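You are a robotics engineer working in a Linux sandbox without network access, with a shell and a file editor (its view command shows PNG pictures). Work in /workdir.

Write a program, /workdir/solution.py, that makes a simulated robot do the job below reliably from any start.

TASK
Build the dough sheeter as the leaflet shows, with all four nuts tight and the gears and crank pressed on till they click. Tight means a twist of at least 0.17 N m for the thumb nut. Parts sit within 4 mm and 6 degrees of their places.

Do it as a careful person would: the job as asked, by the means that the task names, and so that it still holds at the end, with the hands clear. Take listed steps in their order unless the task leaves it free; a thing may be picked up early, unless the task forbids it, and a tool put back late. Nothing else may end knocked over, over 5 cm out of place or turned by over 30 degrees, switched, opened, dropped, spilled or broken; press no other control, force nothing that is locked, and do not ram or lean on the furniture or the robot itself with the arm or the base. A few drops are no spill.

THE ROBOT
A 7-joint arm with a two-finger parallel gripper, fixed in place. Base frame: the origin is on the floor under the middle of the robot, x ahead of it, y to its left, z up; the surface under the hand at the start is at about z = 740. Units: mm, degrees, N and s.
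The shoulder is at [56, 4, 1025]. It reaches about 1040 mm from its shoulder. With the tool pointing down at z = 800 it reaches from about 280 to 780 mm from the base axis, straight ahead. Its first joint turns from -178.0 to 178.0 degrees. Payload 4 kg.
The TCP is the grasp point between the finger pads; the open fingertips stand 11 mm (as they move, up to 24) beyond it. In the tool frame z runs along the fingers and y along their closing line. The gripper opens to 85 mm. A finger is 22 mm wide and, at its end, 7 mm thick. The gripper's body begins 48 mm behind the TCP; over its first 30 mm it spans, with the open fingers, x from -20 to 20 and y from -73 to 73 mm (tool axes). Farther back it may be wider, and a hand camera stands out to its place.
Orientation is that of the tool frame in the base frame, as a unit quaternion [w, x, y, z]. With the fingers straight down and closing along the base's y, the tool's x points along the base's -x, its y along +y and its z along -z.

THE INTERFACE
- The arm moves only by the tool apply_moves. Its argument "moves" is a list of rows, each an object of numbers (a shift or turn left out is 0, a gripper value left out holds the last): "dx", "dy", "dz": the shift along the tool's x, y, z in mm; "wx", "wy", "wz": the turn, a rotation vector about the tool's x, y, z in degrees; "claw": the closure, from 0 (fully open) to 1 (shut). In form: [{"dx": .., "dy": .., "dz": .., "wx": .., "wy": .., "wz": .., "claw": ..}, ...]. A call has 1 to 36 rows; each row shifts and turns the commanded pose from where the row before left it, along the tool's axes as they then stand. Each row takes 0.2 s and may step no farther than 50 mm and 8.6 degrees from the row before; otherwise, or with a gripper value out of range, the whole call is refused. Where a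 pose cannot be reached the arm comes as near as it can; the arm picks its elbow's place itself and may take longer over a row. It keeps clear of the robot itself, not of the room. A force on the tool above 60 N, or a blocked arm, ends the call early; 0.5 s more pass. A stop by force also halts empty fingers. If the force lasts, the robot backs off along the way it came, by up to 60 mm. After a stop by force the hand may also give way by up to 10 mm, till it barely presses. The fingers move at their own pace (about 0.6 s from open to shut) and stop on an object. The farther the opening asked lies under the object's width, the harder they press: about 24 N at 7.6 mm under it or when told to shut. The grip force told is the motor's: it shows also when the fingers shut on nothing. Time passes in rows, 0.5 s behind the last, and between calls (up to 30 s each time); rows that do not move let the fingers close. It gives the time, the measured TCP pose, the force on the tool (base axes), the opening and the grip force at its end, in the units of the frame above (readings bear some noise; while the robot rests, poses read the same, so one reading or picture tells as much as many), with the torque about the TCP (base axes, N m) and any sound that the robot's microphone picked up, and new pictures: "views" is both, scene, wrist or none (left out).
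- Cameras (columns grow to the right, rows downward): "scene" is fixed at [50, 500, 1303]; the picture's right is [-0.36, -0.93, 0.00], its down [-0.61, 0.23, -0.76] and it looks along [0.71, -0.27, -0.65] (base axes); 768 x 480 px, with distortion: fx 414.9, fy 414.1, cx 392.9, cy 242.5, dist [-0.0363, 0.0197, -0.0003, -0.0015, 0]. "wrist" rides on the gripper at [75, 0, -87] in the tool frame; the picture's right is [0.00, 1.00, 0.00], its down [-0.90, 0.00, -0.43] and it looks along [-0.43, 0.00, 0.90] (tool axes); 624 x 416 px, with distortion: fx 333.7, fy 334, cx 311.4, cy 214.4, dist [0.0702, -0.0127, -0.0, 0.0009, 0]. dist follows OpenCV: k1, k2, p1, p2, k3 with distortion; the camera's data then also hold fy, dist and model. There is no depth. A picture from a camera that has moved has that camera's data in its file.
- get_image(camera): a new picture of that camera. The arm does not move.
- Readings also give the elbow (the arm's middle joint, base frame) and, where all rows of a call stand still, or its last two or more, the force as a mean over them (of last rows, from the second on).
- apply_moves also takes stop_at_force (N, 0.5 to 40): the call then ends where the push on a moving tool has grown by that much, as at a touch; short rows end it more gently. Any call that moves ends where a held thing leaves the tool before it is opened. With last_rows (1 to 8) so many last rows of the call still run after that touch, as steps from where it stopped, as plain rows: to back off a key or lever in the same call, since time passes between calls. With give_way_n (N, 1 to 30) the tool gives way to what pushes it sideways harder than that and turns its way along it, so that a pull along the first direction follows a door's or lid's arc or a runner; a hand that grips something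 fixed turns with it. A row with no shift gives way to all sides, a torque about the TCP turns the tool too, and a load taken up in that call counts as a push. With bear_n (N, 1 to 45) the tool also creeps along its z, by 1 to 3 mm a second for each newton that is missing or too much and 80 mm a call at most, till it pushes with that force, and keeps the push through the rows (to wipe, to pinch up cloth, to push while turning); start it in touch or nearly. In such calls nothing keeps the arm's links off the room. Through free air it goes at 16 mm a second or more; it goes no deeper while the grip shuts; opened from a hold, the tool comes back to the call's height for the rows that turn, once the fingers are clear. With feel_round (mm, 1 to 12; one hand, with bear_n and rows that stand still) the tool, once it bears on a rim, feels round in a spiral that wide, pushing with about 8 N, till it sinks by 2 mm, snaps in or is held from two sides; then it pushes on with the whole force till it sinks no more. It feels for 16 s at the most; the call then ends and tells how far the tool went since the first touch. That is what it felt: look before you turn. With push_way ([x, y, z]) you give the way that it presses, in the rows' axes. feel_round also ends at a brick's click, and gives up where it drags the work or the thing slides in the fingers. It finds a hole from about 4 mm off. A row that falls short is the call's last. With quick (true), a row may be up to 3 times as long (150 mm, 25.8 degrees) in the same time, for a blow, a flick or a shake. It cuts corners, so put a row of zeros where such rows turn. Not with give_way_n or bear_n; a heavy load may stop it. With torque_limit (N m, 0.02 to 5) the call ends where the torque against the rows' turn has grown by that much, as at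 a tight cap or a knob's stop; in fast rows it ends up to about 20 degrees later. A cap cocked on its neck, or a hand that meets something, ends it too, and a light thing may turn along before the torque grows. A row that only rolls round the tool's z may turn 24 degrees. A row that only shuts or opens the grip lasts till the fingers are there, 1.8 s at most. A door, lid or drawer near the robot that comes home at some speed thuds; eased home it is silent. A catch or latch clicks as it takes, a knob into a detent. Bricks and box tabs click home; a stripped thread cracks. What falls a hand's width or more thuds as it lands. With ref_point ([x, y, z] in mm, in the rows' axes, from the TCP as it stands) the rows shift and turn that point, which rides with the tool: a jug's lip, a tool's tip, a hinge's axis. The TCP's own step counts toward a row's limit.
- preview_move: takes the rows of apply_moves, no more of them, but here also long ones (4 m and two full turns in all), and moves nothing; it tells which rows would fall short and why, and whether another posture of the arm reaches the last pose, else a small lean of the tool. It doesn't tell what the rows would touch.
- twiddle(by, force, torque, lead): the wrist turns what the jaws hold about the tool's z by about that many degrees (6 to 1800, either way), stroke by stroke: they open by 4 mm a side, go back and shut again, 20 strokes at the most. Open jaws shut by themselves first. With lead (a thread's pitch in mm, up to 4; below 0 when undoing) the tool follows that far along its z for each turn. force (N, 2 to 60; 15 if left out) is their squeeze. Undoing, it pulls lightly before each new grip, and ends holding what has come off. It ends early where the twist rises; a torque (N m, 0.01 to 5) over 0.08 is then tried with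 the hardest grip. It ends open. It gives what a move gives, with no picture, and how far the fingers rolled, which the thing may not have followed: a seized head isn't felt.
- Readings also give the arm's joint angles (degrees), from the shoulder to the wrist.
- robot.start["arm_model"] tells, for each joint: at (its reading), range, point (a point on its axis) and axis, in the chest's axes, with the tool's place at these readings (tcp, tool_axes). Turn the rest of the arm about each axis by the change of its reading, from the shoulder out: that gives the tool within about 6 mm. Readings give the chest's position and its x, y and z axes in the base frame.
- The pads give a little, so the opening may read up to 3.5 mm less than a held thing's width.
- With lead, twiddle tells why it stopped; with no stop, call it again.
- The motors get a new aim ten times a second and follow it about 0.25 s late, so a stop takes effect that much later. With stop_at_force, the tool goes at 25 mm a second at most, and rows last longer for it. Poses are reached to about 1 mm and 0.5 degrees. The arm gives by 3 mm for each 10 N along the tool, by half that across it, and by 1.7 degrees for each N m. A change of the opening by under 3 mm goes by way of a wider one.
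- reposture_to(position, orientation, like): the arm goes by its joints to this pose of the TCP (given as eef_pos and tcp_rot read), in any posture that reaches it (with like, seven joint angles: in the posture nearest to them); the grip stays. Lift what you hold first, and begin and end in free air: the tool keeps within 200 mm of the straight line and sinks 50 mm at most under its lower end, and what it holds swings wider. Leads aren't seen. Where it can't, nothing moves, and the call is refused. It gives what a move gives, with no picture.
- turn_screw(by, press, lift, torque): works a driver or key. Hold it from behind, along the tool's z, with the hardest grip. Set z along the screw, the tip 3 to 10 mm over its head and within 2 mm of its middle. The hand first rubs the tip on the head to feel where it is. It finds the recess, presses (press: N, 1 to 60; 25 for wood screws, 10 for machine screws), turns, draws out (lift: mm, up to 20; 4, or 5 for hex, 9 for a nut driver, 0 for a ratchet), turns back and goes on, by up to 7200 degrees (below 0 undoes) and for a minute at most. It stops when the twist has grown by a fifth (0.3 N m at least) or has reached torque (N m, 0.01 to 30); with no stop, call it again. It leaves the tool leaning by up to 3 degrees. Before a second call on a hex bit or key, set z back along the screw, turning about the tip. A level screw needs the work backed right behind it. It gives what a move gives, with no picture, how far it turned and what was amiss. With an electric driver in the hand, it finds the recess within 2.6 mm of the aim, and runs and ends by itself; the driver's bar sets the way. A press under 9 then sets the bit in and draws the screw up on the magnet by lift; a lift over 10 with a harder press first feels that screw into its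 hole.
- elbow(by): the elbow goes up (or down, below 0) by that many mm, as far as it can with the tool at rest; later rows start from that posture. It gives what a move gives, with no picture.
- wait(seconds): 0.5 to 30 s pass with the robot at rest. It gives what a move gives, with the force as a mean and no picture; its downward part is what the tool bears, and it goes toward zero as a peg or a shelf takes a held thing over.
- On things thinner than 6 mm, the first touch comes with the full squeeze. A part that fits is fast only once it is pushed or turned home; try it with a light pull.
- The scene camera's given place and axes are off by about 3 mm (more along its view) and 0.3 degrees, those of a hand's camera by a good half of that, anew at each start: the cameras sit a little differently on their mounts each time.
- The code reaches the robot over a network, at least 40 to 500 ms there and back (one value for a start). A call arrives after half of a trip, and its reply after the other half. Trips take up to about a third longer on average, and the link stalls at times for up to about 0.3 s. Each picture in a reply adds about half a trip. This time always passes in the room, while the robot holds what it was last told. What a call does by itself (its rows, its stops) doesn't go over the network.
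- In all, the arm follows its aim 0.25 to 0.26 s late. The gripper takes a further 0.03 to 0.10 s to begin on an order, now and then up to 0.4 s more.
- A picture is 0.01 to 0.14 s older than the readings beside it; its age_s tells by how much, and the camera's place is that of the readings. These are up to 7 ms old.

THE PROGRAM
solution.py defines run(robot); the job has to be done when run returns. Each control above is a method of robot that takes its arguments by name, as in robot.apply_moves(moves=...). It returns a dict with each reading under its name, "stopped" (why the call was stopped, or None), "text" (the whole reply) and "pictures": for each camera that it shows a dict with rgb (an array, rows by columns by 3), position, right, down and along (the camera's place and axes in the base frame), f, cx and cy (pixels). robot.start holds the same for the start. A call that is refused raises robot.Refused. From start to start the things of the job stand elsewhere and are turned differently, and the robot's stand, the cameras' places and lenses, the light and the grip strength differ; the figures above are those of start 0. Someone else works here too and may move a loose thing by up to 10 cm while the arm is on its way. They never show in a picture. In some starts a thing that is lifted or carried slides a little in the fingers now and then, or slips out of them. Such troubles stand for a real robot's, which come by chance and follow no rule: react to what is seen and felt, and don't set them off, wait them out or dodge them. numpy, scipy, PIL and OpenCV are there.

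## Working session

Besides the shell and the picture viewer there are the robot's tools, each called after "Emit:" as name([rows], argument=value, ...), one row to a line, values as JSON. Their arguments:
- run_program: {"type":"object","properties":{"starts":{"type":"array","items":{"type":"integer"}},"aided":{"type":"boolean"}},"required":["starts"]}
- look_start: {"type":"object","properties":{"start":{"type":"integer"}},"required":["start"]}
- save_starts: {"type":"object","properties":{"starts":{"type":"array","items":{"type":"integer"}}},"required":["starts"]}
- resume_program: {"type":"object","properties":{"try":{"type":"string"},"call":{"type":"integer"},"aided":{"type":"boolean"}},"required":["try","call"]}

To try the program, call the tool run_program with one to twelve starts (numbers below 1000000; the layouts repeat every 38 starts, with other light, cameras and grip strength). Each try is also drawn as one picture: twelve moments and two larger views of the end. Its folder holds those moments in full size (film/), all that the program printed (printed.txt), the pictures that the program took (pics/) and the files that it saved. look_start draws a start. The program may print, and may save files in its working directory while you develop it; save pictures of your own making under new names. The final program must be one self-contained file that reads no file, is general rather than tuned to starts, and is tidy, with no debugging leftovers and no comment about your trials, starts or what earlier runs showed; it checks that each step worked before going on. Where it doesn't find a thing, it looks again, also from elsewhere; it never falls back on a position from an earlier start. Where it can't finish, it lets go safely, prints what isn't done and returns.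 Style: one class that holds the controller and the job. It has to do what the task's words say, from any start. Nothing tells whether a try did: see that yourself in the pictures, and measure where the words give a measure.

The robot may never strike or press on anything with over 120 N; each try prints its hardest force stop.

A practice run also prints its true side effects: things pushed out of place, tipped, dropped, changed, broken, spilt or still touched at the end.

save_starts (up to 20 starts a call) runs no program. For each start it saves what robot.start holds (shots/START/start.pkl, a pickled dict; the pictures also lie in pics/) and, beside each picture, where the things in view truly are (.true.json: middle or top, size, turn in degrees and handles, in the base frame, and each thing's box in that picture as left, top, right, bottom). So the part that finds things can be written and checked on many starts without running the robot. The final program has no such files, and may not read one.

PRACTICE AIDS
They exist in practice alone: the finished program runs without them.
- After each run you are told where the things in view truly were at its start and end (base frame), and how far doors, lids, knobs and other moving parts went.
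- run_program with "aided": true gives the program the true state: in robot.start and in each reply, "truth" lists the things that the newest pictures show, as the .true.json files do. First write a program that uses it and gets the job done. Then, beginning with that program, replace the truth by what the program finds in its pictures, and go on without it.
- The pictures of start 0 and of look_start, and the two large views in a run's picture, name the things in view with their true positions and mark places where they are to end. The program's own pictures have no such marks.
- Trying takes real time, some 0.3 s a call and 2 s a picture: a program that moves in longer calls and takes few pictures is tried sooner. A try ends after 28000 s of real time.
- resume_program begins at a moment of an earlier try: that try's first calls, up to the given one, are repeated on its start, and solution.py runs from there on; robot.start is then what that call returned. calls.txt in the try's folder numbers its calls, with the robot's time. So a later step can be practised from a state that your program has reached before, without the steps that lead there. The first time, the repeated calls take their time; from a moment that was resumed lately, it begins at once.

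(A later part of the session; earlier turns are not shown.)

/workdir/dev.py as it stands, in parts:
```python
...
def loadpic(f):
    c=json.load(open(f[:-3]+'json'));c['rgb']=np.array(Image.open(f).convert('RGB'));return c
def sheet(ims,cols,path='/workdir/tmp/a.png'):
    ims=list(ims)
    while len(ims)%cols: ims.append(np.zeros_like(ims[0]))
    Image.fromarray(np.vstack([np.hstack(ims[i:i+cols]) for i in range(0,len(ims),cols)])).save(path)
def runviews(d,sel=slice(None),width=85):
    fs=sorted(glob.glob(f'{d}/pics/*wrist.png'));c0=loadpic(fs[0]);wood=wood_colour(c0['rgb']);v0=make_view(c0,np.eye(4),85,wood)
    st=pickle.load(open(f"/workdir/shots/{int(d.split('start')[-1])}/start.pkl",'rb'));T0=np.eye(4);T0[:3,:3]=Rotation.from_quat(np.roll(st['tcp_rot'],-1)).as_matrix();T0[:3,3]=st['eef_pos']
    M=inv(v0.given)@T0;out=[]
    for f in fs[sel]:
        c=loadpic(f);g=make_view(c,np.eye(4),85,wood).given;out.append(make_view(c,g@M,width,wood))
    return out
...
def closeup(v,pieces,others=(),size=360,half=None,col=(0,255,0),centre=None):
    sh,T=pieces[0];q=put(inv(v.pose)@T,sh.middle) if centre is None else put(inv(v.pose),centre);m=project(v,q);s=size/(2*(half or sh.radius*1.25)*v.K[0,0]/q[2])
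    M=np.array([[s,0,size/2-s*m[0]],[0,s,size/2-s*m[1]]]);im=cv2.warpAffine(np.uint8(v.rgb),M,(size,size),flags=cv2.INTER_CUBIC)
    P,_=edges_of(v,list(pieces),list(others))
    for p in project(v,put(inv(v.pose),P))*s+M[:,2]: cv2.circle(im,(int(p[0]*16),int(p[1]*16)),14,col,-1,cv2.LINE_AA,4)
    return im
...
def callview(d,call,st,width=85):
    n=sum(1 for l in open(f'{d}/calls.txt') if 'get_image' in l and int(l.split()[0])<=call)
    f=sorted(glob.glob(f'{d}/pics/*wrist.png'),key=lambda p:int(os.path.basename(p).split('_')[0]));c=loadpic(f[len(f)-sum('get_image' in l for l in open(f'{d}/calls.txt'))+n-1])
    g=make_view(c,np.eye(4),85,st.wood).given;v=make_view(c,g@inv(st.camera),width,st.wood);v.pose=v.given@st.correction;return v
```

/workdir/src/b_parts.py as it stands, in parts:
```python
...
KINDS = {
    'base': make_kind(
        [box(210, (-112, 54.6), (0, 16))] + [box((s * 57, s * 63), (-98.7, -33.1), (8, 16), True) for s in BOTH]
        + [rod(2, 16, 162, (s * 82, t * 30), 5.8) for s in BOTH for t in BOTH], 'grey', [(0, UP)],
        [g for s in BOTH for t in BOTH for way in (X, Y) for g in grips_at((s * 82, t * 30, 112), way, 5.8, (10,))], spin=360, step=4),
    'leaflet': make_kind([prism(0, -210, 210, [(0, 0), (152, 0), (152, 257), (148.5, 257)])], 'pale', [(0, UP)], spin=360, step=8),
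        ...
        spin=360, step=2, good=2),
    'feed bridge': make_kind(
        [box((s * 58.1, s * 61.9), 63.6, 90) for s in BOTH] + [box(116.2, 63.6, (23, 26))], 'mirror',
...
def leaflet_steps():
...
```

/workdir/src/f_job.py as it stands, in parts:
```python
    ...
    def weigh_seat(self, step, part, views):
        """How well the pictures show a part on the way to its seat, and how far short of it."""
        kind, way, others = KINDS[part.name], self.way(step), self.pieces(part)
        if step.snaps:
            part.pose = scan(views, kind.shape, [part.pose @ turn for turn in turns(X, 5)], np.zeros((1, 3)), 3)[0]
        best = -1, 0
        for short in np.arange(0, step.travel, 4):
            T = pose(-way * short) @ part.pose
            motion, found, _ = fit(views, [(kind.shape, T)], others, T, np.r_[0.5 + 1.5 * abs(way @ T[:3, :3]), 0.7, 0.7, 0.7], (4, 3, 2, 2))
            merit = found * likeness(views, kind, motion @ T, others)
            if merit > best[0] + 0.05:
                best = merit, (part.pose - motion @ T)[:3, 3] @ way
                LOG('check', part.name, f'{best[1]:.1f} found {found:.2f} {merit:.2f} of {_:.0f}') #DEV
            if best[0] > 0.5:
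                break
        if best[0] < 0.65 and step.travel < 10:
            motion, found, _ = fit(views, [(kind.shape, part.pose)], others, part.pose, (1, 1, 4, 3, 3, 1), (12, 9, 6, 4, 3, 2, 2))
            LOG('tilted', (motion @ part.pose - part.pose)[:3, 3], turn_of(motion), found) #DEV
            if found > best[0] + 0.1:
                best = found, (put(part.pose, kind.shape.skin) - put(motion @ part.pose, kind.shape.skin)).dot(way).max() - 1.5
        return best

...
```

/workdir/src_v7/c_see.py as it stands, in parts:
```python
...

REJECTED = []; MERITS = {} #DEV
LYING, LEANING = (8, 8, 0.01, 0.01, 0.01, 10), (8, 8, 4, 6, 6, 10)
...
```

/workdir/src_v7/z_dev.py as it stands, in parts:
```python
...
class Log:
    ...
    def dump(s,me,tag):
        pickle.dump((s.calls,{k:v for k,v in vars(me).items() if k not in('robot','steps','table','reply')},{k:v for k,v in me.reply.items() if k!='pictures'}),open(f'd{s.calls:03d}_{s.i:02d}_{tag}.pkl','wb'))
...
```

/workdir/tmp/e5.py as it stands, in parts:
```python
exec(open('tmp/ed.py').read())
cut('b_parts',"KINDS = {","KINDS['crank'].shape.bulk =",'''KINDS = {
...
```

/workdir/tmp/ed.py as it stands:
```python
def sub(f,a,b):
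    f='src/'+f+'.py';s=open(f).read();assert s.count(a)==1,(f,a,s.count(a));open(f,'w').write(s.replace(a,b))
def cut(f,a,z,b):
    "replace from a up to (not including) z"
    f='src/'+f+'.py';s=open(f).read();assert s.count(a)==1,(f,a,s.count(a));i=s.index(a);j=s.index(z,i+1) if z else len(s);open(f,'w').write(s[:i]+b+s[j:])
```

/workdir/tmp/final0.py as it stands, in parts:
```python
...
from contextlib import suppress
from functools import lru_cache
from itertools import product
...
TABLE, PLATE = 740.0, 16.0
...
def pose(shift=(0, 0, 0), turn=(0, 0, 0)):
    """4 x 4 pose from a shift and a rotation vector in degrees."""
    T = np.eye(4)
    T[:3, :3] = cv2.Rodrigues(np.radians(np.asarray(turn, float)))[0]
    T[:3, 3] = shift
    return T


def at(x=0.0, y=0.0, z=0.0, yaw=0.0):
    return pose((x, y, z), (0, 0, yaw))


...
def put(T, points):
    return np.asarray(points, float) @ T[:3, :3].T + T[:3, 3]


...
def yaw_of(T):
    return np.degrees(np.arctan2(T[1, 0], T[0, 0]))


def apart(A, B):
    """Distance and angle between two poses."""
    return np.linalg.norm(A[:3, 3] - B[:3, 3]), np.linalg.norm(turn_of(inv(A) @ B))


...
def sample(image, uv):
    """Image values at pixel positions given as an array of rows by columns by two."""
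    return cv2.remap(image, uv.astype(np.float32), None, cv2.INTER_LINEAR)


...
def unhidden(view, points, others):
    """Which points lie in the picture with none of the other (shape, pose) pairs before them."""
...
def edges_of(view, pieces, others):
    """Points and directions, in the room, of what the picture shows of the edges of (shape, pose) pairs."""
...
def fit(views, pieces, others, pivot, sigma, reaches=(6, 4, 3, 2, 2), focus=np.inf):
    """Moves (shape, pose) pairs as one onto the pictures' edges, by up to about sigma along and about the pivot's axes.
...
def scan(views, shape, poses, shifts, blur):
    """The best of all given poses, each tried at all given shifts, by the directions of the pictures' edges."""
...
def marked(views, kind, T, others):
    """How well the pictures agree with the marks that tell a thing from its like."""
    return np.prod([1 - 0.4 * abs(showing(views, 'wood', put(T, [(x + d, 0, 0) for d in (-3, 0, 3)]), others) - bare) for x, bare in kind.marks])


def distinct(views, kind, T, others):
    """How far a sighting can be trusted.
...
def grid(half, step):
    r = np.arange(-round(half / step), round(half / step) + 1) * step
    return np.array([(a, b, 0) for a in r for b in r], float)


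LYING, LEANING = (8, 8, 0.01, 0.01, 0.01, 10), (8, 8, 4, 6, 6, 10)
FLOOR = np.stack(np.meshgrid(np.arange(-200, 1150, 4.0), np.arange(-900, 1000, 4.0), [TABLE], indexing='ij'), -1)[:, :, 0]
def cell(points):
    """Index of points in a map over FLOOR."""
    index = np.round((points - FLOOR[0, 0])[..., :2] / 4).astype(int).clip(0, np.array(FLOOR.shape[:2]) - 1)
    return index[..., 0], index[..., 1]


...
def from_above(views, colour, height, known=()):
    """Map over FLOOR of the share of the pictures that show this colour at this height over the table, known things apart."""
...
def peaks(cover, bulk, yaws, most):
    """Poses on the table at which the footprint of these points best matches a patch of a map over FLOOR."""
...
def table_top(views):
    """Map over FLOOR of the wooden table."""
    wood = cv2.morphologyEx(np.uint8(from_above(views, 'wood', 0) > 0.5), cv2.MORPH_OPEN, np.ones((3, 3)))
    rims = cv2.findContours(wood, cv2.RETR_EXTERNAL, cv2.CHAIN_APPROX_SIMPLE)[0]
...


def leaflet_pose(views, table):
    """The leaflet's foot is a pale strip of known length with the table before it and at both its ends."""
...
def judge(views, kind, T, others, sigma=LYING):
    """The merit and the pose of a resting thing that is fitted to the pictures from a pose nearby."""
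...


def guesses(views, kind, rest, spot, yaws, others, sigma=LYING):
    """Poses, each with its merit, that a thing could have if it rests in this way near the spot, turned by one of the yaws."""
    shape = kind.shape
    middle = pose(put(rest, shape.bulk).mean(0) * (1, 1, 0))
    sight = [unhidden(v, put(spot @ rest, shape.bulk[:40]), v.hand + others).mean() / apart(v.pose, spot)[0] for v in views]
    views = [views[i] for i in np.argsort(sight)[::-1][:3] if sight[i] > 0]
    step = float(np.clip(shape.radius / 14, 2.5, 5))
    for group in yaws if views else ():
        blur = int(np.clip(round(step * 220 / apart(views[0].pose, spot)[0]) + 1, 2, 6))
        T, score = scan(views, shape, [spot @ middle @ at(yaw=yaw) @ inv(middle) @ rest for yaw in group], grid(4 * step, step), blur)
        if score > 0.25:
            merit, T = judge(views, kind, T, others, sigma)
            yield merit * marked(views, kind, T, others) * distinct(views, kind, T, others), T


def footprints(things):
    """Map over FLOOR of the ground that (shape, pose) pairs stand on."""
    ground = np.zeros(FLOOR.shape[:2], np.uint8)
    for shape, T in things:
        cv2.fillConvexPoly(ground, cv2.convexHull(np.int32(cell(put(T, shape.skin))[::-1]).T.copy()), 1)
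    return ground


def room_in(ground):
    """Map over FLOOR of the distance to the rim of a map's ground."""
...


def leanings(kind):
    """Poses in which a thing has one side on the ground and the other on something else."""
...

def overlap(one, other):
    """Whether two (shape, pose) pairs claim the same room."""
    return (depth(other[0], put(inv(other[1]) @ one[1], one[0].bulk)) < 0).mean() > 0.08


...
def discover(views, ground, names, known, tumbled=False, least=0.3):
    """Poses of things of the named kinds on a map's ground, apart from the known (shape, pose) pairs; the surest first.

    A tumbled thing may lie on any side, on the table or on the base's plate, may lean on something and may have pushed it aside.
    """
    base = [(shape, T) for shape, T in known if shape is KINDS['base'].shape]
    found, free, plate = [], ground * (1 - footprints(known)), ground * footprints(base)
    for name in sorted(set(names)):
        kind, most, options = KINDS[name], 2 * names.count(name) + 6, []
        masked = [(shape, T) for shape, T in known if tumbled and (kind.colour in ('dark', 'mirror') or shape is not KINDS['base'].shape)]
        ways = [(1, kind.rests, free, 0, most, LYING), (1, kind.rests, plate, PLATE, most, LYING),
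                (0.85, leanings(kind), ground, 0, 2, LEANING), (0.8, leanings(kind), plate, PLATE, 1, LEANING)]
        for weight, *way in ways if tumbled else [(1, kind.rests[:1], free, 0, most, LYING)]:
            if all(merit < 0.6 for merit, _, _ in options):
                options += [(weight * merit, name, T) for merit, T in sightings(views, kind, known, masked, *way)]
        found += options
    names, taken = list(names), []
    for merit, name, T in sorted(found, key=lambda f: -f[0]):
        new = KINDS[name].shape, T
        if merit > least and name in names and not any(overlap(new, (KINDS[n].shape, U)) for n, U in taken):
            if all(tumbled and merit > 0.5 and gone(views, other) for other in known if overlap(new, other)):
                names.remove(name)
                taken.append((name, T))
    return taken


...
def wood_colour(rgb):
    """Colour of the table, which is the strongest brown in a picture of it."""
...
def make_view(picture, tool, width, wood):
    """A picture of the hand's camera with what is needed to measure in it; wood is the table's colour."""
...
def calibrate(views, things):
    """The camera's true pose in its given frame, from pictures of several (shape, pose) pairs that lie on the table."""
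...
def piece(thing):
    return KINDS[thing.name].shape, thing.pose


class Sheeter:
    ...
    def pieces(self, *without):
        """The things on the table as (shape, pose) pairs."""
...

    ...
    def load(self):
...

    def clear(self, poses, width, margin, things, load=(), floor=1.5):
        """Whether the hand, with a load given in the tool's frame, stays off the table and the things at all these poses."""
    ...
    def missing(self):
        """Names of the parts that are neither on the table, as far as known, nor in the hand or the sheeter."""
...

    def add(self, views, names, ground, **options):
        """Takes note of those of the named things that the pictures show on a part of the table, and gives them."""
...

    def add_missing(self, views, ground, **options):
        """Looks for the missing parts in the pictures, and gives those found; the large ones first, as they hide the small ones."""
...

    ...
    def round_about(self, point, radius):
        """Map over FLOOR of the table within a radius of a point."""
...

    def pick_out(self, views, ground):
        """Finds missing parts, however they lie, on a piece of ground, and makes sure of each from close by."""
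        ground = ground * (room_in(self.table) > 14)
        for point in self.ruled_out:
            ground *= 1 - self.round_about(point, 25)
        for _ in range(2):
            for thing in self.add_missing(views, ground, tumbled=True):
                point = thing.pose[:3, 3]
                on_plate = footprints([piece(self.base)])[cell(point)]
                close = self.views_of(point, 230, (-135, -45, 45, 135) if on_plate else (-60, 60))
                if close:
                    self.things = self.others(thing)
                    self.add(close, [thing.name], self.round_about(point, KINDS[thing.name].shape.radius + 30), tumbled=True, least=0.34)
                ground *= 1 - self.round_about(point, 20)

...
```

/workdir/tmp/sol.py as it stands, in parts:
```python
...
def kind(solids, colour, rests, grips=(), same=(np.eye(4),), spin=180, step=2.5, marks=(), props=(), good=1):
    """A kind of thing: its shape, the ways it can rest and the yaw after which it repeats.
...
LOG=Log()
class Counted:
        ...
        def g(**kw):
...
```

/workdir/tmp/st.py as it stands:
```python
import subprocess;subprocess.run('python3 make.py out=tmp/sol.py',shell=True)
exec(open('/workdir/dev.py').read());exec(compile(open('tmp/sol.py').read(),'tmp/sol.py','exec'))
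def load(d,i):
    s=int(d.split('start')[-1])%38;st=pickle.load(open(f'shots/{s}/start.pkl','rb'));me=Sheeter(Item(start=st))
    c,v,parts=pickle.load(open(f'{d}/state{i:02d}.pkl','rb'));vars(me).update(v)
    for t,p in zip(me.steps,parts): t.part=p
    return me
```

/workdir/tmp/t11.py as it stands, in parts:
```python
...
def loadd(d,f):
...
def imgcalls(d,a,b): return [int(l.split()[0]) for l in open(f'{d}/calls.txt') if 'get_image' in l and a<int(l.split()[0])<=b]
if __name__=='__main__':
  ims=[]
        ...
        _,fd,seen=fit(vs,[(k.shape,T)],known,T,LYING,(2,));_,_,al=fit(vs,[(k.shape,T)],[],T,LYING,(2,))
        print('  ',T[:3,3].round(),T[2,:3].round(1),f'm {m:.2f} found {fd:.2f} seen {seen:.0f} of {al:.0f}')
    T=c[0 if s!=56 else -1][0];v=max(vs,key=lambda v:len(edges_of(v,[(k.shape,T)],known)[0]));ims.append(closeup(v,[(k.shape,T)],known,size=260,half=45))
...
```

View /workdir/tmp/a.png

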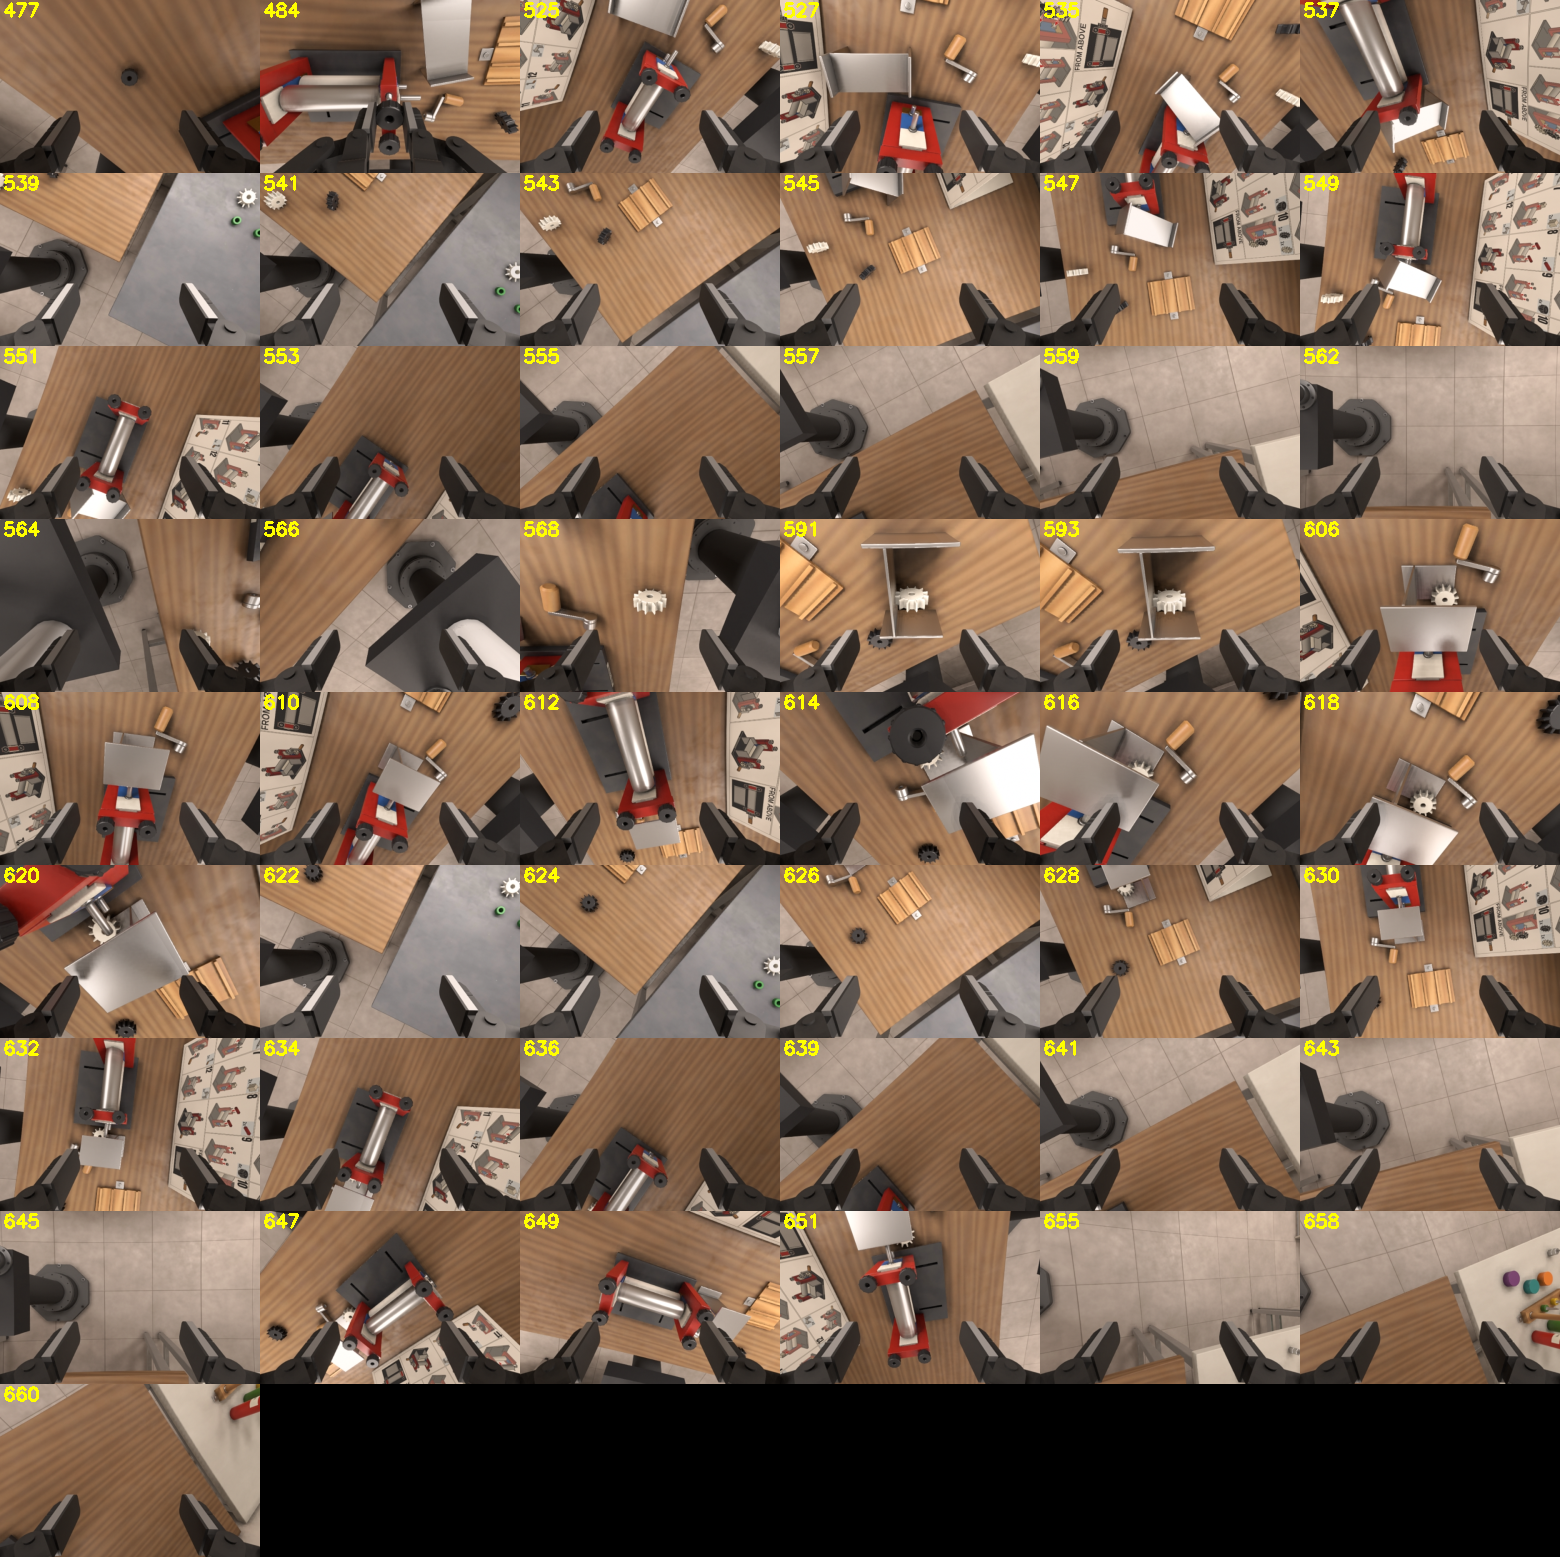

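```bash
cd /workdir && export OMP_NUM_THREADS=1 && cat > tmp/tt.py <<'EOF'
exec(open('dev.py').read())
st0=pickle.load(open('shots/0/start.pkl','rb'));T0=pose(st0['eef_pos']);T0[:3,:3]=Rotation.from_quat(np.roll(st0['tcp_rot'],-1)).as_matrix()
CAM=inv(T0)@make_view(st0['pictures']['wrist'],T0,85,np.array([185,140,100.])).given
def rviews(d,a,b,width=85):
    calls=[int(l.split()[0]) for l in open(f'{d}/calls.txt') if 'get_image' in l]
    f=sorted(glob.glob(f'{d}/pics/*wrist.png'),key=lambda p:int(os.path.basename(p).split('_')[0]));wood=wood_colour(loadpic(f[0])['rgb']);f=f[len(f)-len(calls):];out=[]
    for c,p in zip(calls,f):
        if a<=c<=b:
            k=loadpic(p);g=np.eye(4);g[:3]=np.column_stack([k[key] for key in ('right','down','along','position')]);out.append(make_view(k,g@inv(CAM),width,wood));out[-1].wood=wood;out[-1].call=c
    return out
if __name__=='__main__':
    ims=[]
    for d in sorted(glob.glob('runs/026_*')+glob.glob('runs/023_*')):
        vs=rviews(d,0,28)[:12];w=from_above(vs,'wood',0);t=table_top(vs);i,j=np.nonzero(t)
        print(d,vs[0].wood,FLOOR[i.min(),j.min(),:2],FLOOR[i.max(),j.max(),:2])
        im=np.uint8(np.dstack([w*255,w*255,t*255]));im=cv2.resize(im[::-1,::-1],(260,185),interpolation=cv2.INTER_AREA);cv2.putText(im,d[-3:],(3,16),0,.6,(255,0,0),2);ims.append(im)
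    sheet(ims,6)
EOF
python3 tmp/tt.py
```

```text
runs/023_start114 [154. 121.  88.] [ 284. -472.] [988. 728.]
runs/023_start116 [155. 122.  94.] [ 288. -668.] [976. 528.]
runs/023_start118 [158. 118.  85.] [ 236. -520.] [940. 680.]
runs/023_start122 [134. 111.  85.] [ 192. -572.] [892. 632.]
runs/023_start125 [164. 116.  81.] [ 236. -472.] [940. 724.]
runs/023_start126 [165. 128.  91.] [ 188. -572.] [892. 632.]
runs/023_start127 [136. 106.  78.] [ -92. -332.] [1016.  920.]
runs/023_start131 [172. 139. 102.] [ 236. -448.] [944. 784.]
runs/023_start134 [145. 112.  85.] [ 188. -568.] [888. 632.]
runs/023_start143 [148. 116.  87.] [ 288. -520.] [988. 680.]
runs/023_start146 [164. 127.  90.] [ 236. -520.] [936. 676.]
runs/023_start148 [167. 127.  92.] [ 236. -468.] [936. 728.]
runs/026_start153 [160.  127.5  94. ] [ 284. -468.] [984. 724.]
runs/026_start155 [147. 116.  91.] [ 292. -420.] [984. 776.]
runs/026_start157 [163. 129.  97.] [ 292. -568.] [964. 628.]
runs/026_start159 [168. 139. 106.] [ 292. -572.] [972. 624.]
runs/026_start161 [176. 143. 110.] [ 240. -424.] [948. 784.]
runs/026_start166 [121.  93.  69.] [ 236. -516.] [944. 684.]
runs/026_start171 [165. 128.  95.] [ 240. -420.] [940. 780.]
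runs/026_start175 [145. 109.  81.] [ 192. -420.] [888. 776.]
runs/026_start178 [149. 111.  78.] [ 336. -520.] [964. 680.]
runs/026_start182 [172. 131.  96.] [ 284. -472.] [988. 732.]
runs/026_start185 [168. 132. 101.] [ 336. -472.] [1012.  724.]
runs/026_start189 [150. 112.  79.] [ 284. -520.] [964. 676.]
```

View /workdir/tmp/a.png

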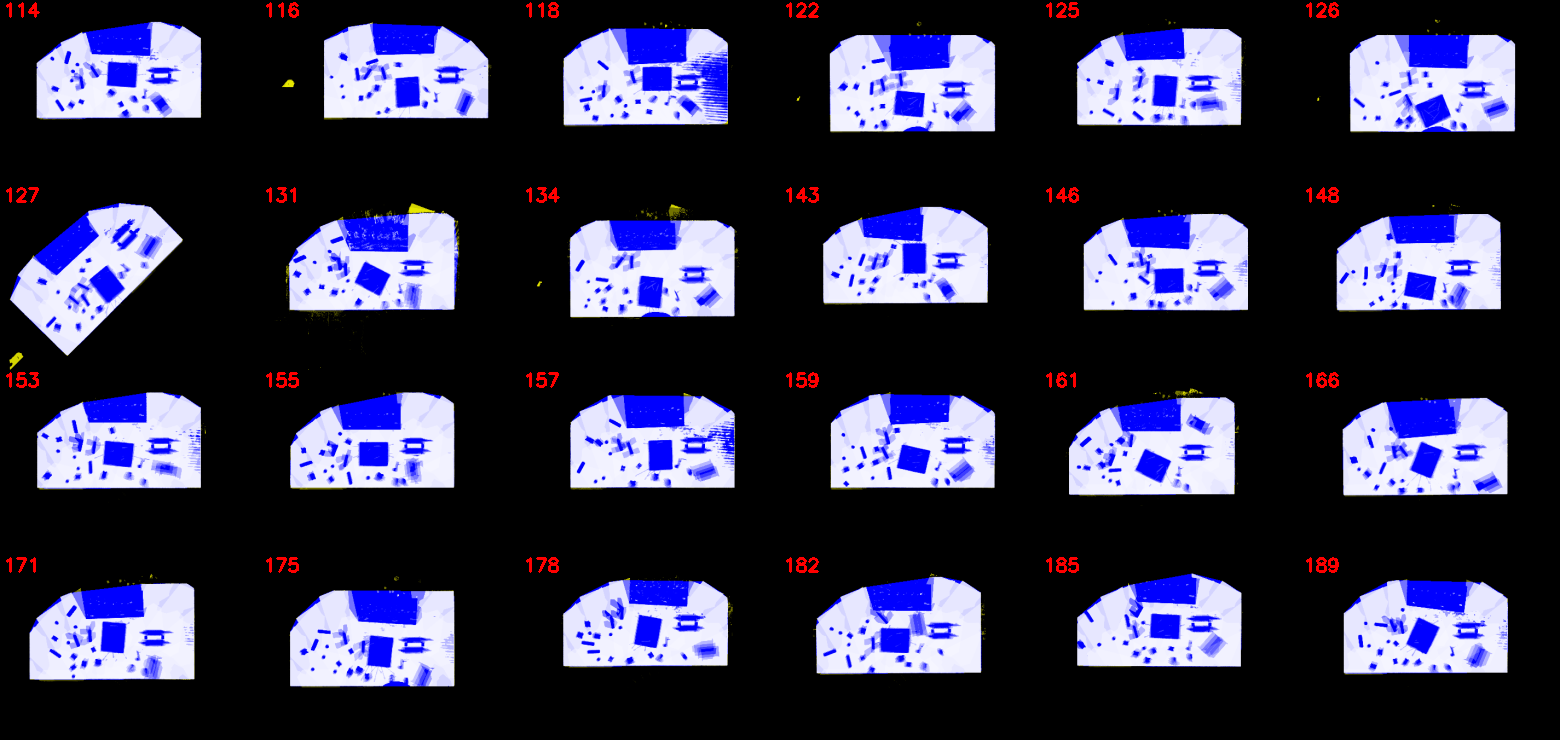

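```bash
cd /workdir && export OMP_NUM_THREADS=1 && cat > tmp/t12.py <<'EOF'
__name__='x';exec(open('tmp/tt.py').read())
d='runs/026_start182';sv=rviews(d,0,33);table=table_top(sv[:12]);L=leaflet_pose(sv[:12],table)
x,y,_=np.moveaxis(put(inv(L),FLOOR),-1,0);table[(abs(x)<220)&(y>-4)]=0
B=at(557,157,740,-91);sb=KINDS['base'].shape;B=fit(sv,[(sb,B)],[],B,LYING)[0]@B;C=calibrate(sv,[(sb,B)]);B=fit(sv,[(sb,B)],[],B,LYING)[0]@B
def V(a,b):
    vs=rviews(d,a,b)
    for v in vs: v.pose=v.given@C
    return vs
known=[(KINDS['leaflet'].shape,L),(sb,B)]+[(KINDS[s.name].shape,B@s.seat) for s in leaflet_steps()[:16]]
ground=table*(room_in(table)>14);k=KINDS['feed bridge'];ims=[]
def show(a,b,g,name='feed bridge',**o):
    vs=V(a,b);REJECTED.clear();t0=time.time();fo=discover(vs,g,[name],known,tumbled=True,**o);k=KINDS[name]
    print(a,b,round(time.time()-t0),'taken',len(fo));c=[(T,MERITS[T.tobytes()],0) for n,T in fo]+[(T,m,cl) for n,T,m,cl in REJECTED][:3]
    for T,m,cl in c:
        _,fd,seen=fit(vs,[(k.shape,T)],known,T,LYING,(2,));print('  ',T[:3,3].round(),T[2,:3].round(2),f'm {m:.2f} found {fd:.2f} seen {seen:.0f}',cl)
    if c:
        T=c[0][0]
        for v in sorted(vs,key=lambda v:-len(edges_of(v,[(k.shape,T)],known)[0]))[:2]: ims.append(closeup(v,[(k.shape,T)],known,size=380))
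    return c
near=lambda p,r:table*(np.linalg.norm(FLOOR[...,:2]-p[:2],axis=2)<r)
if len(sys.argv)<2:
    show(535,537,ground*near(np.array([580,0]),220));c=show(535,562,ground);show(564,566,near(c[0][0][:3,3],112));show(610,612,ground*near(np.array([560,30]),220))
    sheet(ims,4)
EOF
python3 tmp/t12.py
```

```text
535 537 10 taken 1
   [564.  19. 797.] [ 0.2  -0.16 -0.97] m 0.33 found 0.39 seen 337 0
   [566.  20. 801.] [ 0.23  0.03 -0.97] m 0.28 found 0.34 seen 327 False
   [561.  26. 785.] [ 0.  0. -1.] m 0.27 found 0.27 seen 307 False
   [578.  39. 818.] [-1.  0.  0.] m 0.25 found 0.25 seen 389 True
535 562 13 taken 1
   [231.  26. 774.] [-0.07  1.    0.  ] m 0.49 found 0.39 seen 348 0
   [232.  40. 787.] [ 0.05  0.01 -1.  ] m 0.49 found 0.36 seen 346 False
   [232.  27. 776.] [-0.07  1.   -0.01] m 0.37 found 0.40 seen 352 False
   [239.  26. 784.] [ 0.01  1.   -0.  ] m 0.34 found 0.28 seen 296 False
564 566 3 taken 1
   [285. -56. 809.] [-0.94 -0.   -0.35] m 0.32 found 0.38 seen 219 0
   [250. -34. 807.] [-0.98 -0.2  -0.08] m 0.25 found 0.31 seen 373 False
   [300. -52. 793.] [-0.   -0.29  0.96] m 0.22 found 0.26 seen 318 False
   [300. -56. 785.] [ 0. -0.  1.] m 0.21 found 0.25 seen 322 False
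610 612 1 taken 1
   [552.  -3. 802.] [-1.  0. -0.] m 0.75 found 0.78 seen 284 0
   [552.  -2. 802.] [-1. -0.  0.] m 0.69 found 0.72 seen 294 False
   [540.   4. 772.] [-0.  1.  0.] m 0.25 found 0.28 seen 331 False
   [540.   4. 772.] [-0.  1.  0.] m 0.25 found 0.27 seen 330 False
```

View /workdir/tmp/a.png

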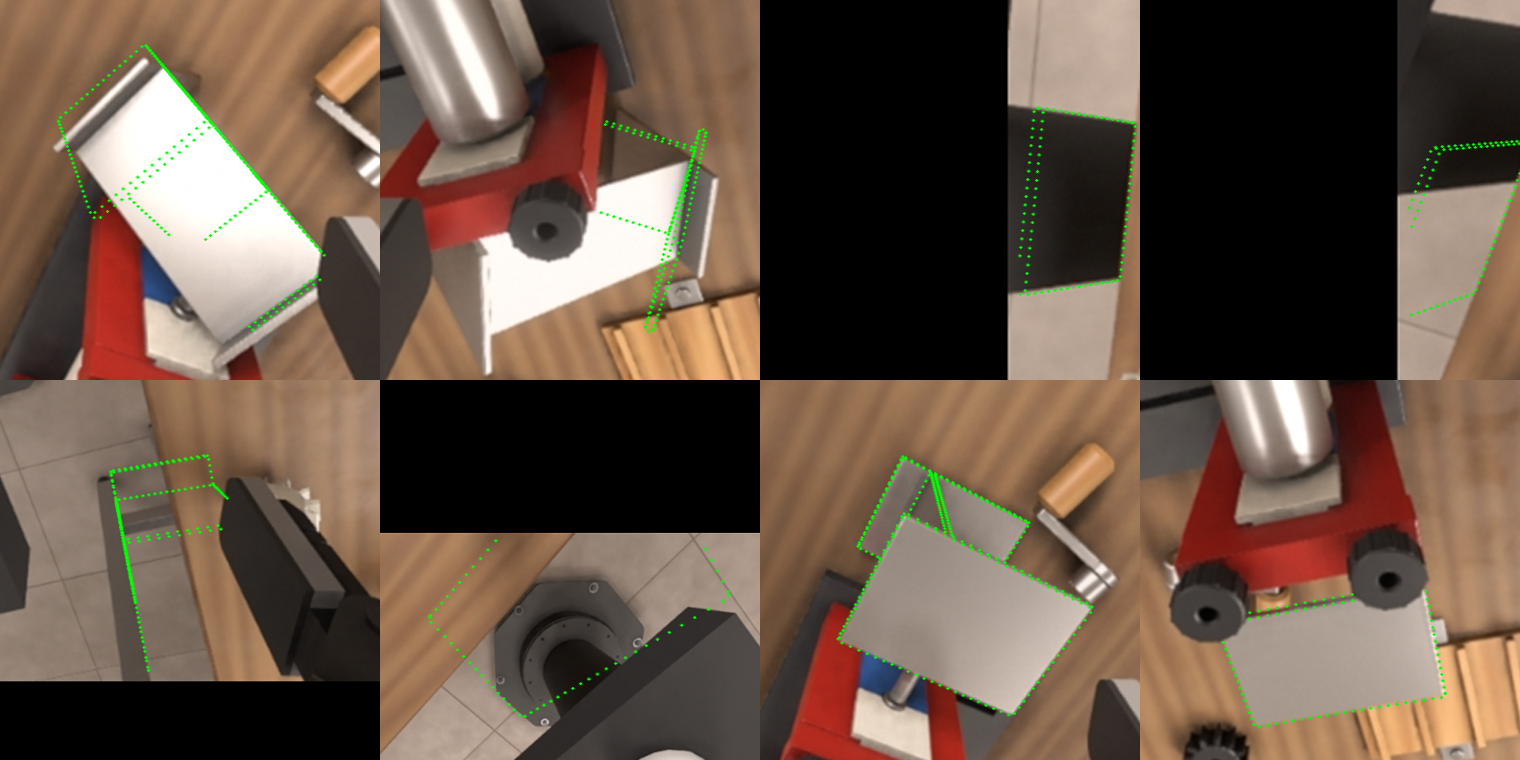

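```bash
cd /workdir && export OMP_NUM_THREADS=1 && cat > tmp/t13.py <<'EOF'
exec(open('tmp/t12.py').read())
vs=V(535,537)+V(547,547);rng=np.random.default_rng(0);res=[]
for i in range(120):
    T=pose((564+rng.normal()*8,15+rng.normal()*8,795))@at(yaw=rng.uniform(-50,-10))@pose(turn=(*rng.normal(size=2)*10,0))
    m,f,s=fit(vs,[(k.shape,T)],known,pose(T[:3,3]),(8,8,6,10,10,10),(14,10,7,5,3,2,2));res.append((f,m@T))
f,T=max(res,key=lambda r:r[0]);print(f,T,yaw_of(T),sum(r[0]>f-.08 for r in res))
vs=vs[:2];g=ground*near(np.array([580,0]),220)
for rest in list(leanings(k))[:8]:
    bulk=put(rest,k.shape.bulk);h=2*round(np.percentile(bulk[:,2],75)/2)
    for col in('mirror','steel'):
        sp=peaks(from_above(vs,col,h,known)*g,bulk,np.arange(0,360,12),2)
        print(rest[2].round(2),col,[(s[:2,3].round(),round(yaw_of(s)),[round(m,2) for m,_ in guesses(vs,k,rest,s,[np.arange(-16,17,4)+t for t in(0,180)],known,LEANING)]) for s in sp])
sheet([closeup(v,[(k.shape,T)],known,size=380) for v in vs],2)
EOF
python3 tmp/t13.py x | sed 's/np.float64//g;s/array//g'
```

```text
0.7647782748591756 [[  0.77   0.36   0.52 559.71]
 [ -0.3    0.93  -0.2   12.43]
 [ -0.56  -0.     0.83 810.51]
 [  0.     0.     0.     1.  ]] -21.190949182556533 5
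[ 0.    0.48  0.88 54.76] mirror [(([560., -52.]), 180, [(0.15), (0.12)]), (([560.,  28.]), 12, [(0.15), (0.17)])]
[ 0.    0.48  0.88 54.76] steel [(([564., -48.]), -168, [(0.17), (0.15)]), (([560.,  24.]), 12, [(0.13), (0.17)])]
[ 0.    0.23  0.97 51.18] mirror [(([560., -36.]), 180, [(0.17), (0.17)]), (([560.,   8.]), 12, [(0.19), (0.2)])]
[ 0.    0.23  0.97 51.18] steel [(([560., -36.]), 180, [(0.17), (0.17)]), (([560.,   0.]), 0, [(0.17), (0.17)])]
[ 0.   -0.48  0.88 54.76] mirror [(([560.,  12.]), 180, [(0.16), (0.16)]), (([560., -40.]), 0, [(0.15), (0.14)])]
[ 0.   -0.48  0.88 54.76] steel [(([560.,  12.]), 180, [(0.16), (0.16)]), (([560., -40.]), 12, [(0.18), (0.14)])]
[ 0.   -0.23  0.97 51.18] mirror [(([560.,  -4.]), -168, [(0.2), (0.17)]), (([432., -44.]), 0, [(0.09), (0.1)])]
[ 0.   -0.23  0.97 51.18] steel [(([560.,  -4.]), 180, [(0.16), (0.15)]), (([436., -28.]), -12, [(0.09), (0.13)])]
[-0.12  0.    0.99 52.15] mirror [(([568., -16.]), -168, [(0.18), (0.19)]), (([428., -32.]), 0, [(0.13), (0.06)])]
[-0.12  0.    0.99 52.15] steel [(([568., -16.]), -168, [(0.18), (0.19)]), (([396., -12.]), -84, [(0.14), (0.1)])]
[-0.26  0.    0.97 59.33] mirror [(([572., -24.]), 180, [(0.19), (0.19)]), (([544.,  -8.]), 12, [(0.26), (0.18)])]
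[-0.26  0.    0.97 59.33] steel [(([572., -24.]), 180, [(0.19), (0.19)]), (([544.,  -8.]), 12, [(0.26), (0.18)])]
[ 0.12  0.    0.99 52.15] mirror [(([556., -20.]), -168, [(0.17), (0.19)]), (([440., -32.]), 0, [(0.07), (0.16)])]
[ 0.12  0.    0.99 52.15] steel [(([552., -20.]), -168, [(0.18), (0.18)]), (([604.,  44.]), 84, [(0.17), (0.18)])]
[ 0.26  0.    0.97 59.33] mirror [(([548., -24.]), -168, [(0.23), (0.2)]), (([572.,   4.]), 12, [(0.17), (0.25)])]
[ 0.26  0.    0.97 59.33] steel [(([572.,   4.]), 12, [(0.17), (0.25)]), (([548., -28.]), -168, [(0.2), (0.2)])]
```

```bash
cd /workdir && export OMP_NUM_THREADS=1 && cat > tmp/e6.py <<'EOF'
exec(open('tmp/ed.py').read())
cut('c_see',"def guesses(","def footprints(",'''def nearest(views, shape, T, others):
    """The three pictures that show a thing best, and a step in mm and a blur in pixels with which to scan them for it."""
    sight = [unhidden(v, put(T, shape.bulk[:40]), v.hand + others).mean() / apart(v.pose, T)[0] for v in views]
    step = float(np.clip(shape.radius / 14, 2.5, 5))
    distance = np.linalg.norm(views[np.argmax(sight)].pose[:3, 3] - (*T[:2, 3], TABLE))
    return [views[i] for i in np.argsort(sight)[::-1][:3] if sight[i] > 0], step, int(np.clip(round(step * 220 / distance) + 1, 2, 6))


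def guesses(views, kind, rest, spot, yaws, others, sigma=LYING):
    """Poses, each with its merit, that a thing could have if it rests in this way near the spot, turned by one of the yaws."""
    middle = pose(put(rest, kind.shape.bulk).mean(0) * (1, 1, 0))
    views, step, blur = nearest(views, kind.shape, spot @ rest, others)
    for group in yaws if views else ():
        T, score = scan(views, kind.shape, [spot @ middle @ at(yaw=yaw) @ inv(middle) @ rest for yaw in group], grid(4 * step, step), blur)
        if score > 0.25:
            merit, T = judge(views, kind, T, others, sigma)
            yield merit * marked(views, kind, T, others) * distinct(views, kind, T, others), T


''')
sub('c_see',"def overlap(",'''def askew(views, kind, known, masked, ground):
    """Merits and poses of a thing that is propped up at any angle, at the spots on a map's ground that best show its colour."""
    shape, centre = kind.shape, pose(-kind.shape.bulk.mean(0))
    tilts = [pose(turn=turn) @ centre for turn in Rotation.random(1500, random_state=0).as_rotvec(degrees=True)]
    rests = [at(z=-put(T, shape.skin)[:, 2].min()) @ T for T in tilts]
    cloud = np.vstack([put(T, shape.bulk[:30]) for T in rests[:30]])
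    for spot in peaks(from_above(views, kind.colour, np.percentile(cloud[:, 2], 75), masked) * ground, cloud, [0], 2):
        near, step, blur = nearest(views, shape, spot @ rests[0], known)
        scans = [scan(near, shape, [spot @ T for T in rests[i::100]], grid(6 * step, 1.5 * step), blur + 1) for i in range(100 * bool(near))]
        for T, _ in sorted(scans, key=lambda option: -option[1])[:25]:
            T = fit(near, [(shape, T)], known, pose(T[:3, 3]), ASKEW, (14, 10, 7))[0] @ T
            merit, T = judge(near, kind, T, known, ASKEW)
            yield merit * marked(near, kind, T, known) * distinct(near, kind, T, known), T


def overlap(''')
sub('c_see',"LYING, LEANING = (8, 8, 0.01, 0.01, 0.01, 10), (8, 8, 4, 6, 6, 10)","LYING, LEANING, ASKEW = (8, 8, 0.01, 0.01, 0.01, 10), (8, 8, 4, 6, 6, 10), (8, 8, 6, 10, 10, 10)")
EOF
python3 tmp/e6.py; cat > tmp/t14.py <<'EOF'
exec(open('tmp/t12.py').read())
for a,b in((535,537),(535,562)):
    vs=V(a,b);g=ground*near(np.array([580,0]),220);t0=time.time()
    r=sorted(askew(vs,k,known,known,g),key=lambda o:-o[0]);print(round(time.time()-t0,1),len(r))
    for m,T in r[:6]: print('  ',round(m,2),T[:3,3].round(),T[2,:3].round(2))
EOF
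python3 tmp/t14.py x
```

```text
1.9 25
   0.77 [560.  12. 810.] [0.56 0.   0.83]
   0.77 [560.  12. 810.] [0.56 0.   0.83]
   0.77 [560.  12. 810.] [0.56 0.   0.83]
   0.77 [560.  12. 810.] [0.56 0.   0.83]
   0.77 [560.  12. 810.] [0.56 0.   0.83]
   0.77 [560.  12. 810.] [0.56 0.   0.83]
3.1 25
   0.79 [559.  13. 810.] [ 0.56 -0.    0.83]
   0.79 [559.  13. 810.] [-0.56  0.    0.83]
   0.79 [559.  13. 810.] [ 0.56 -0.    0.83]
   0.79 [559.  13. 810.] [ 0.56 -0.    0.83]
   0.79 [559.  13. 810.] [ 0.56 -0.    0.83]
   0.79 [559.  13. 810.] [ 0.56 -0.    0.83]
```

```bash
cd /workdir && export OMP_NUM_THREADS=1 && cat > tmp/e7.py <<'EOF'
exec(open('tmp/ed.py').read())
cut('c_see',"        ways = [(1, kind.rests, free","    names, taken = list(names), []",'''        look = partial(sightings, views, kind, known, masked)
        ways = [(1, look(kind.rests, free, 0, most, LYING)), (1, look(kind.rests, plate, PLATE, most, LYING)),
                (0.85, look(leanings(kind), ground, 0, 2, LEANING)), (0.8, look(leanings(kind), plate, PLATE, 1, LEANING)),
                (0.75, askew(views, kind, known, masked, ground))]
        for weight, way in ways if tumbled else [(1, look(kind.rests[:1], free, 0, most, LYING))]:
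            if all(merit < 0.6 for merit, _, _ in options):
                options += [(weight * merit, name, T) for merit, T in way if ground[cell(T[:3, 3])]]
                STAGES.append(max([o[0] for o in options], default=0)) #DEV
        found += options
''')
sub('c_see',"REJECTED = []; MERITS = {} #DEV","REJECTED = []; MERITS = {}; STAGES = [] #DEV")
sub('0_head',"import lru_cache","import lru_cache, partial")
sub('e_look',"        ground = ground * (room_in(self.table) > 14)\n","        ground = ground * (room_in(self.table) > 10)\n")
EOF
python3 tmp/e7.py; cat > tmp/t15.py <<'EOF'
import sys;part=int(sys.argv[1]);__name__='x';exec(open('tmp/t11.py').read())
LOG.f=open('/dev/null','w');fs=[];seen=set()
for f in sorted(glob.glob('runs/02[1234]_*/d*_search.pkl')):
    key=(os.path.dirname(f),os.path.basename(f).split('_')[1])
    if key not in seen and '-1' not in key[1]: seen.add(key);fs.append(f)
out=[]
for f in fs[part::2]:
    d,b=os.path.split(f)
    try: me=loadd(d,b[:-4])
    except Exception as e: continue
    c=int(b[1:].split('_')[0]);vs=[callview(d,k,me) for k in imgcalls(d,c,c+6)[:2]]
    if not vs: continue
    STAGES.clear();t0=time.time();miss=me.missing();fo=me.add_missing(vs,me.round_about(me.last_seen,220)*(room_in(me.table)>10),tumbled=True)
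    if len(STAGES)>len(miss) or len(fo)<len(miss):
        print(d[5:].replace('_start',':'),c,miss[:2],round(time.time()-t0),np.round(STAGES[:10],2),[(t.pose[:3,3].round().tolist(),t.pose[2,:3].round(1).tolist()) for t in fo],flush=True)
        for t in fo:
            v=max(vs,key=lambda v:len(edges_of(v,[piece(t)],me.pieces(t))[0]));im=closeup(v,[piece(t)],me.pieces(t),size=190,half=KINDS[t.name].shape.radius*1.3+8);cv2.putText(im,f'{d[-3:]}:{c} {MERITS[t.pose.tobytes()]:.2f}',(2,12),0,.42,(255,255,0),1);out.append(im)
    else: print('.',end='')
pickle.dump(out,open(f'tmp/o{part}.pkl','wb'))
EOF
(timeout 400 python3 tmp/t15.py 0 > tmp/o0.txt 2>&1 & timeout 400 python3 tmp/t15.py 1 > tmp/o1.txt 2>&1; wait); cat tmp/o0.txt tmp/o1.txt | sed 's/\.0\([],]\)/\1/g' | cut -c1-170; python3 -c "
exec(open('dev.py').read());sheet(pickle.load(open('tmp/o0.pkl','rb'))+pickle.load(open('tmp/o1.pkl','rb')),8)"
```

```text
023:114 69 ['cheek'] 2 [0.33 0.71] [([645, 109, 765], [-1, 0, 0])]
............024:54 394 ['steel roller'] 9 [0.29 0.55 0.55 0.55 0.55] [([485, 27, 776], [-0, -0, 1])]
024:54 565 ['thumb nut'] 13 [0.   0.26 0.26 0.26 0.26] []
024:54 721 ['crank'] 7 [0.38 0.38 0.53 0.53 0.53] [([524, 138, 760], [0.9, -0.4, 0])]
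...024:57 48 ['cheek'] 1 [0.29 0.74] [([592, 131, 816], [0, 0, 1])]
.024:57 281 ['gap block'] 0 [0.  0.7] [([574, 182, 778], [-0, -0, 1])]
.024:57 509 ['cap bar'] 0 [0 0 0 0 0] []
......024:62 412 ['crank'] 2 [0.   0.   0.14 0.14 0.14] []
.024:64 360 ['gap block'] 0 [0 0 0 0 0] []
.024:66 109 ['bronze bearing'] 0 [0 0 0 0 0] []
..024:66 652 ['feed bridge'] 9 [0.17 0.32 0.32 0.32 0.52] [([306, 45, 845], [0.5, 0.7, 0.5])]
024:69 159 ['bronze bearing'] 0 [0.   0.75] [([532, 211, 766], [0, -0, -1])]
.............024:53 422 ['white gear'] 7 [0.11 0.18 0.22 0.22 0.22] []
024:53 575 ['feed bridge'] 3 [0.28 0.61] [([541, -18, 801], [-0, 0, 1])]
.024:54 312 ['gap block'] 0 [0 0 0 0 0] []
.024:54 683 ['black gear'] 6 [0.54 0.54 0.64] [([574, 63, 765], [-0, 0.4, 0.9])]
024:56 193 ['bronze bearing'] 0 [0 0 0 0 0] []
..024:56 551 ['thumb nut'] 7 [0.   0.42 0.42 0.42 0.42] [([585, 124, 765], [0, 0, 1])]
024:57 87 ['cheek'] 3 [0.07 0.08 0.08 0.08 0.08] []
...024:57 576 ['thumb nut'] 6 [0.   0.23 0.23 0.23 0.23] []
...024:59 519 ['feed bridge'] 8 [0.15 0.16 0.16 0.16 0.29] []
024:60 306 ['thumb nut'] 6 [0.   0.24 0.24 0.24 0.24] []
024:62 296 ['thumb nut'] 12 [0.47 0.47 0.48 0.48 0.48] [([413, 306, 750], [-0.8, -0.6, 0.1])]
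.024:64 157 ['white roller'] 2 [0.68 0.7 ] [([541, -100, 760], [-0, 0, 1]), ([467, -81, 750], [0, 0, 1])]
024:64 428 ['steel roller'] 9 [0.22 0.22 0.39 0.39 0.39] [([548, -62, 769], [-0.1, 0, 1])]
.024:66 288 ['top bearing'] 10 [0.19 0.19 0.41 0.41 0.41] [([243, 346, 764], [0.6, 0.8, 0])]
024:66 448 ['thumb nut'] 9 [0.   0.26 0.46 0.46 0.46] [([564, 295, 754], [-0, -0.6, -0.8])]
...024:69 593 ['feed bridge'] 11 [0.28 0.28 0.28 0.34 0.48] [([255, 208, 825], [-0.4, -0.7, 0.6])]
.024:71 348 ['cap bar'] 0 [0 0 0 0 0] []
024:71 566 ['feed bridge'] 5 [0.1  0.16 0.16 0.27 0.27] []
```

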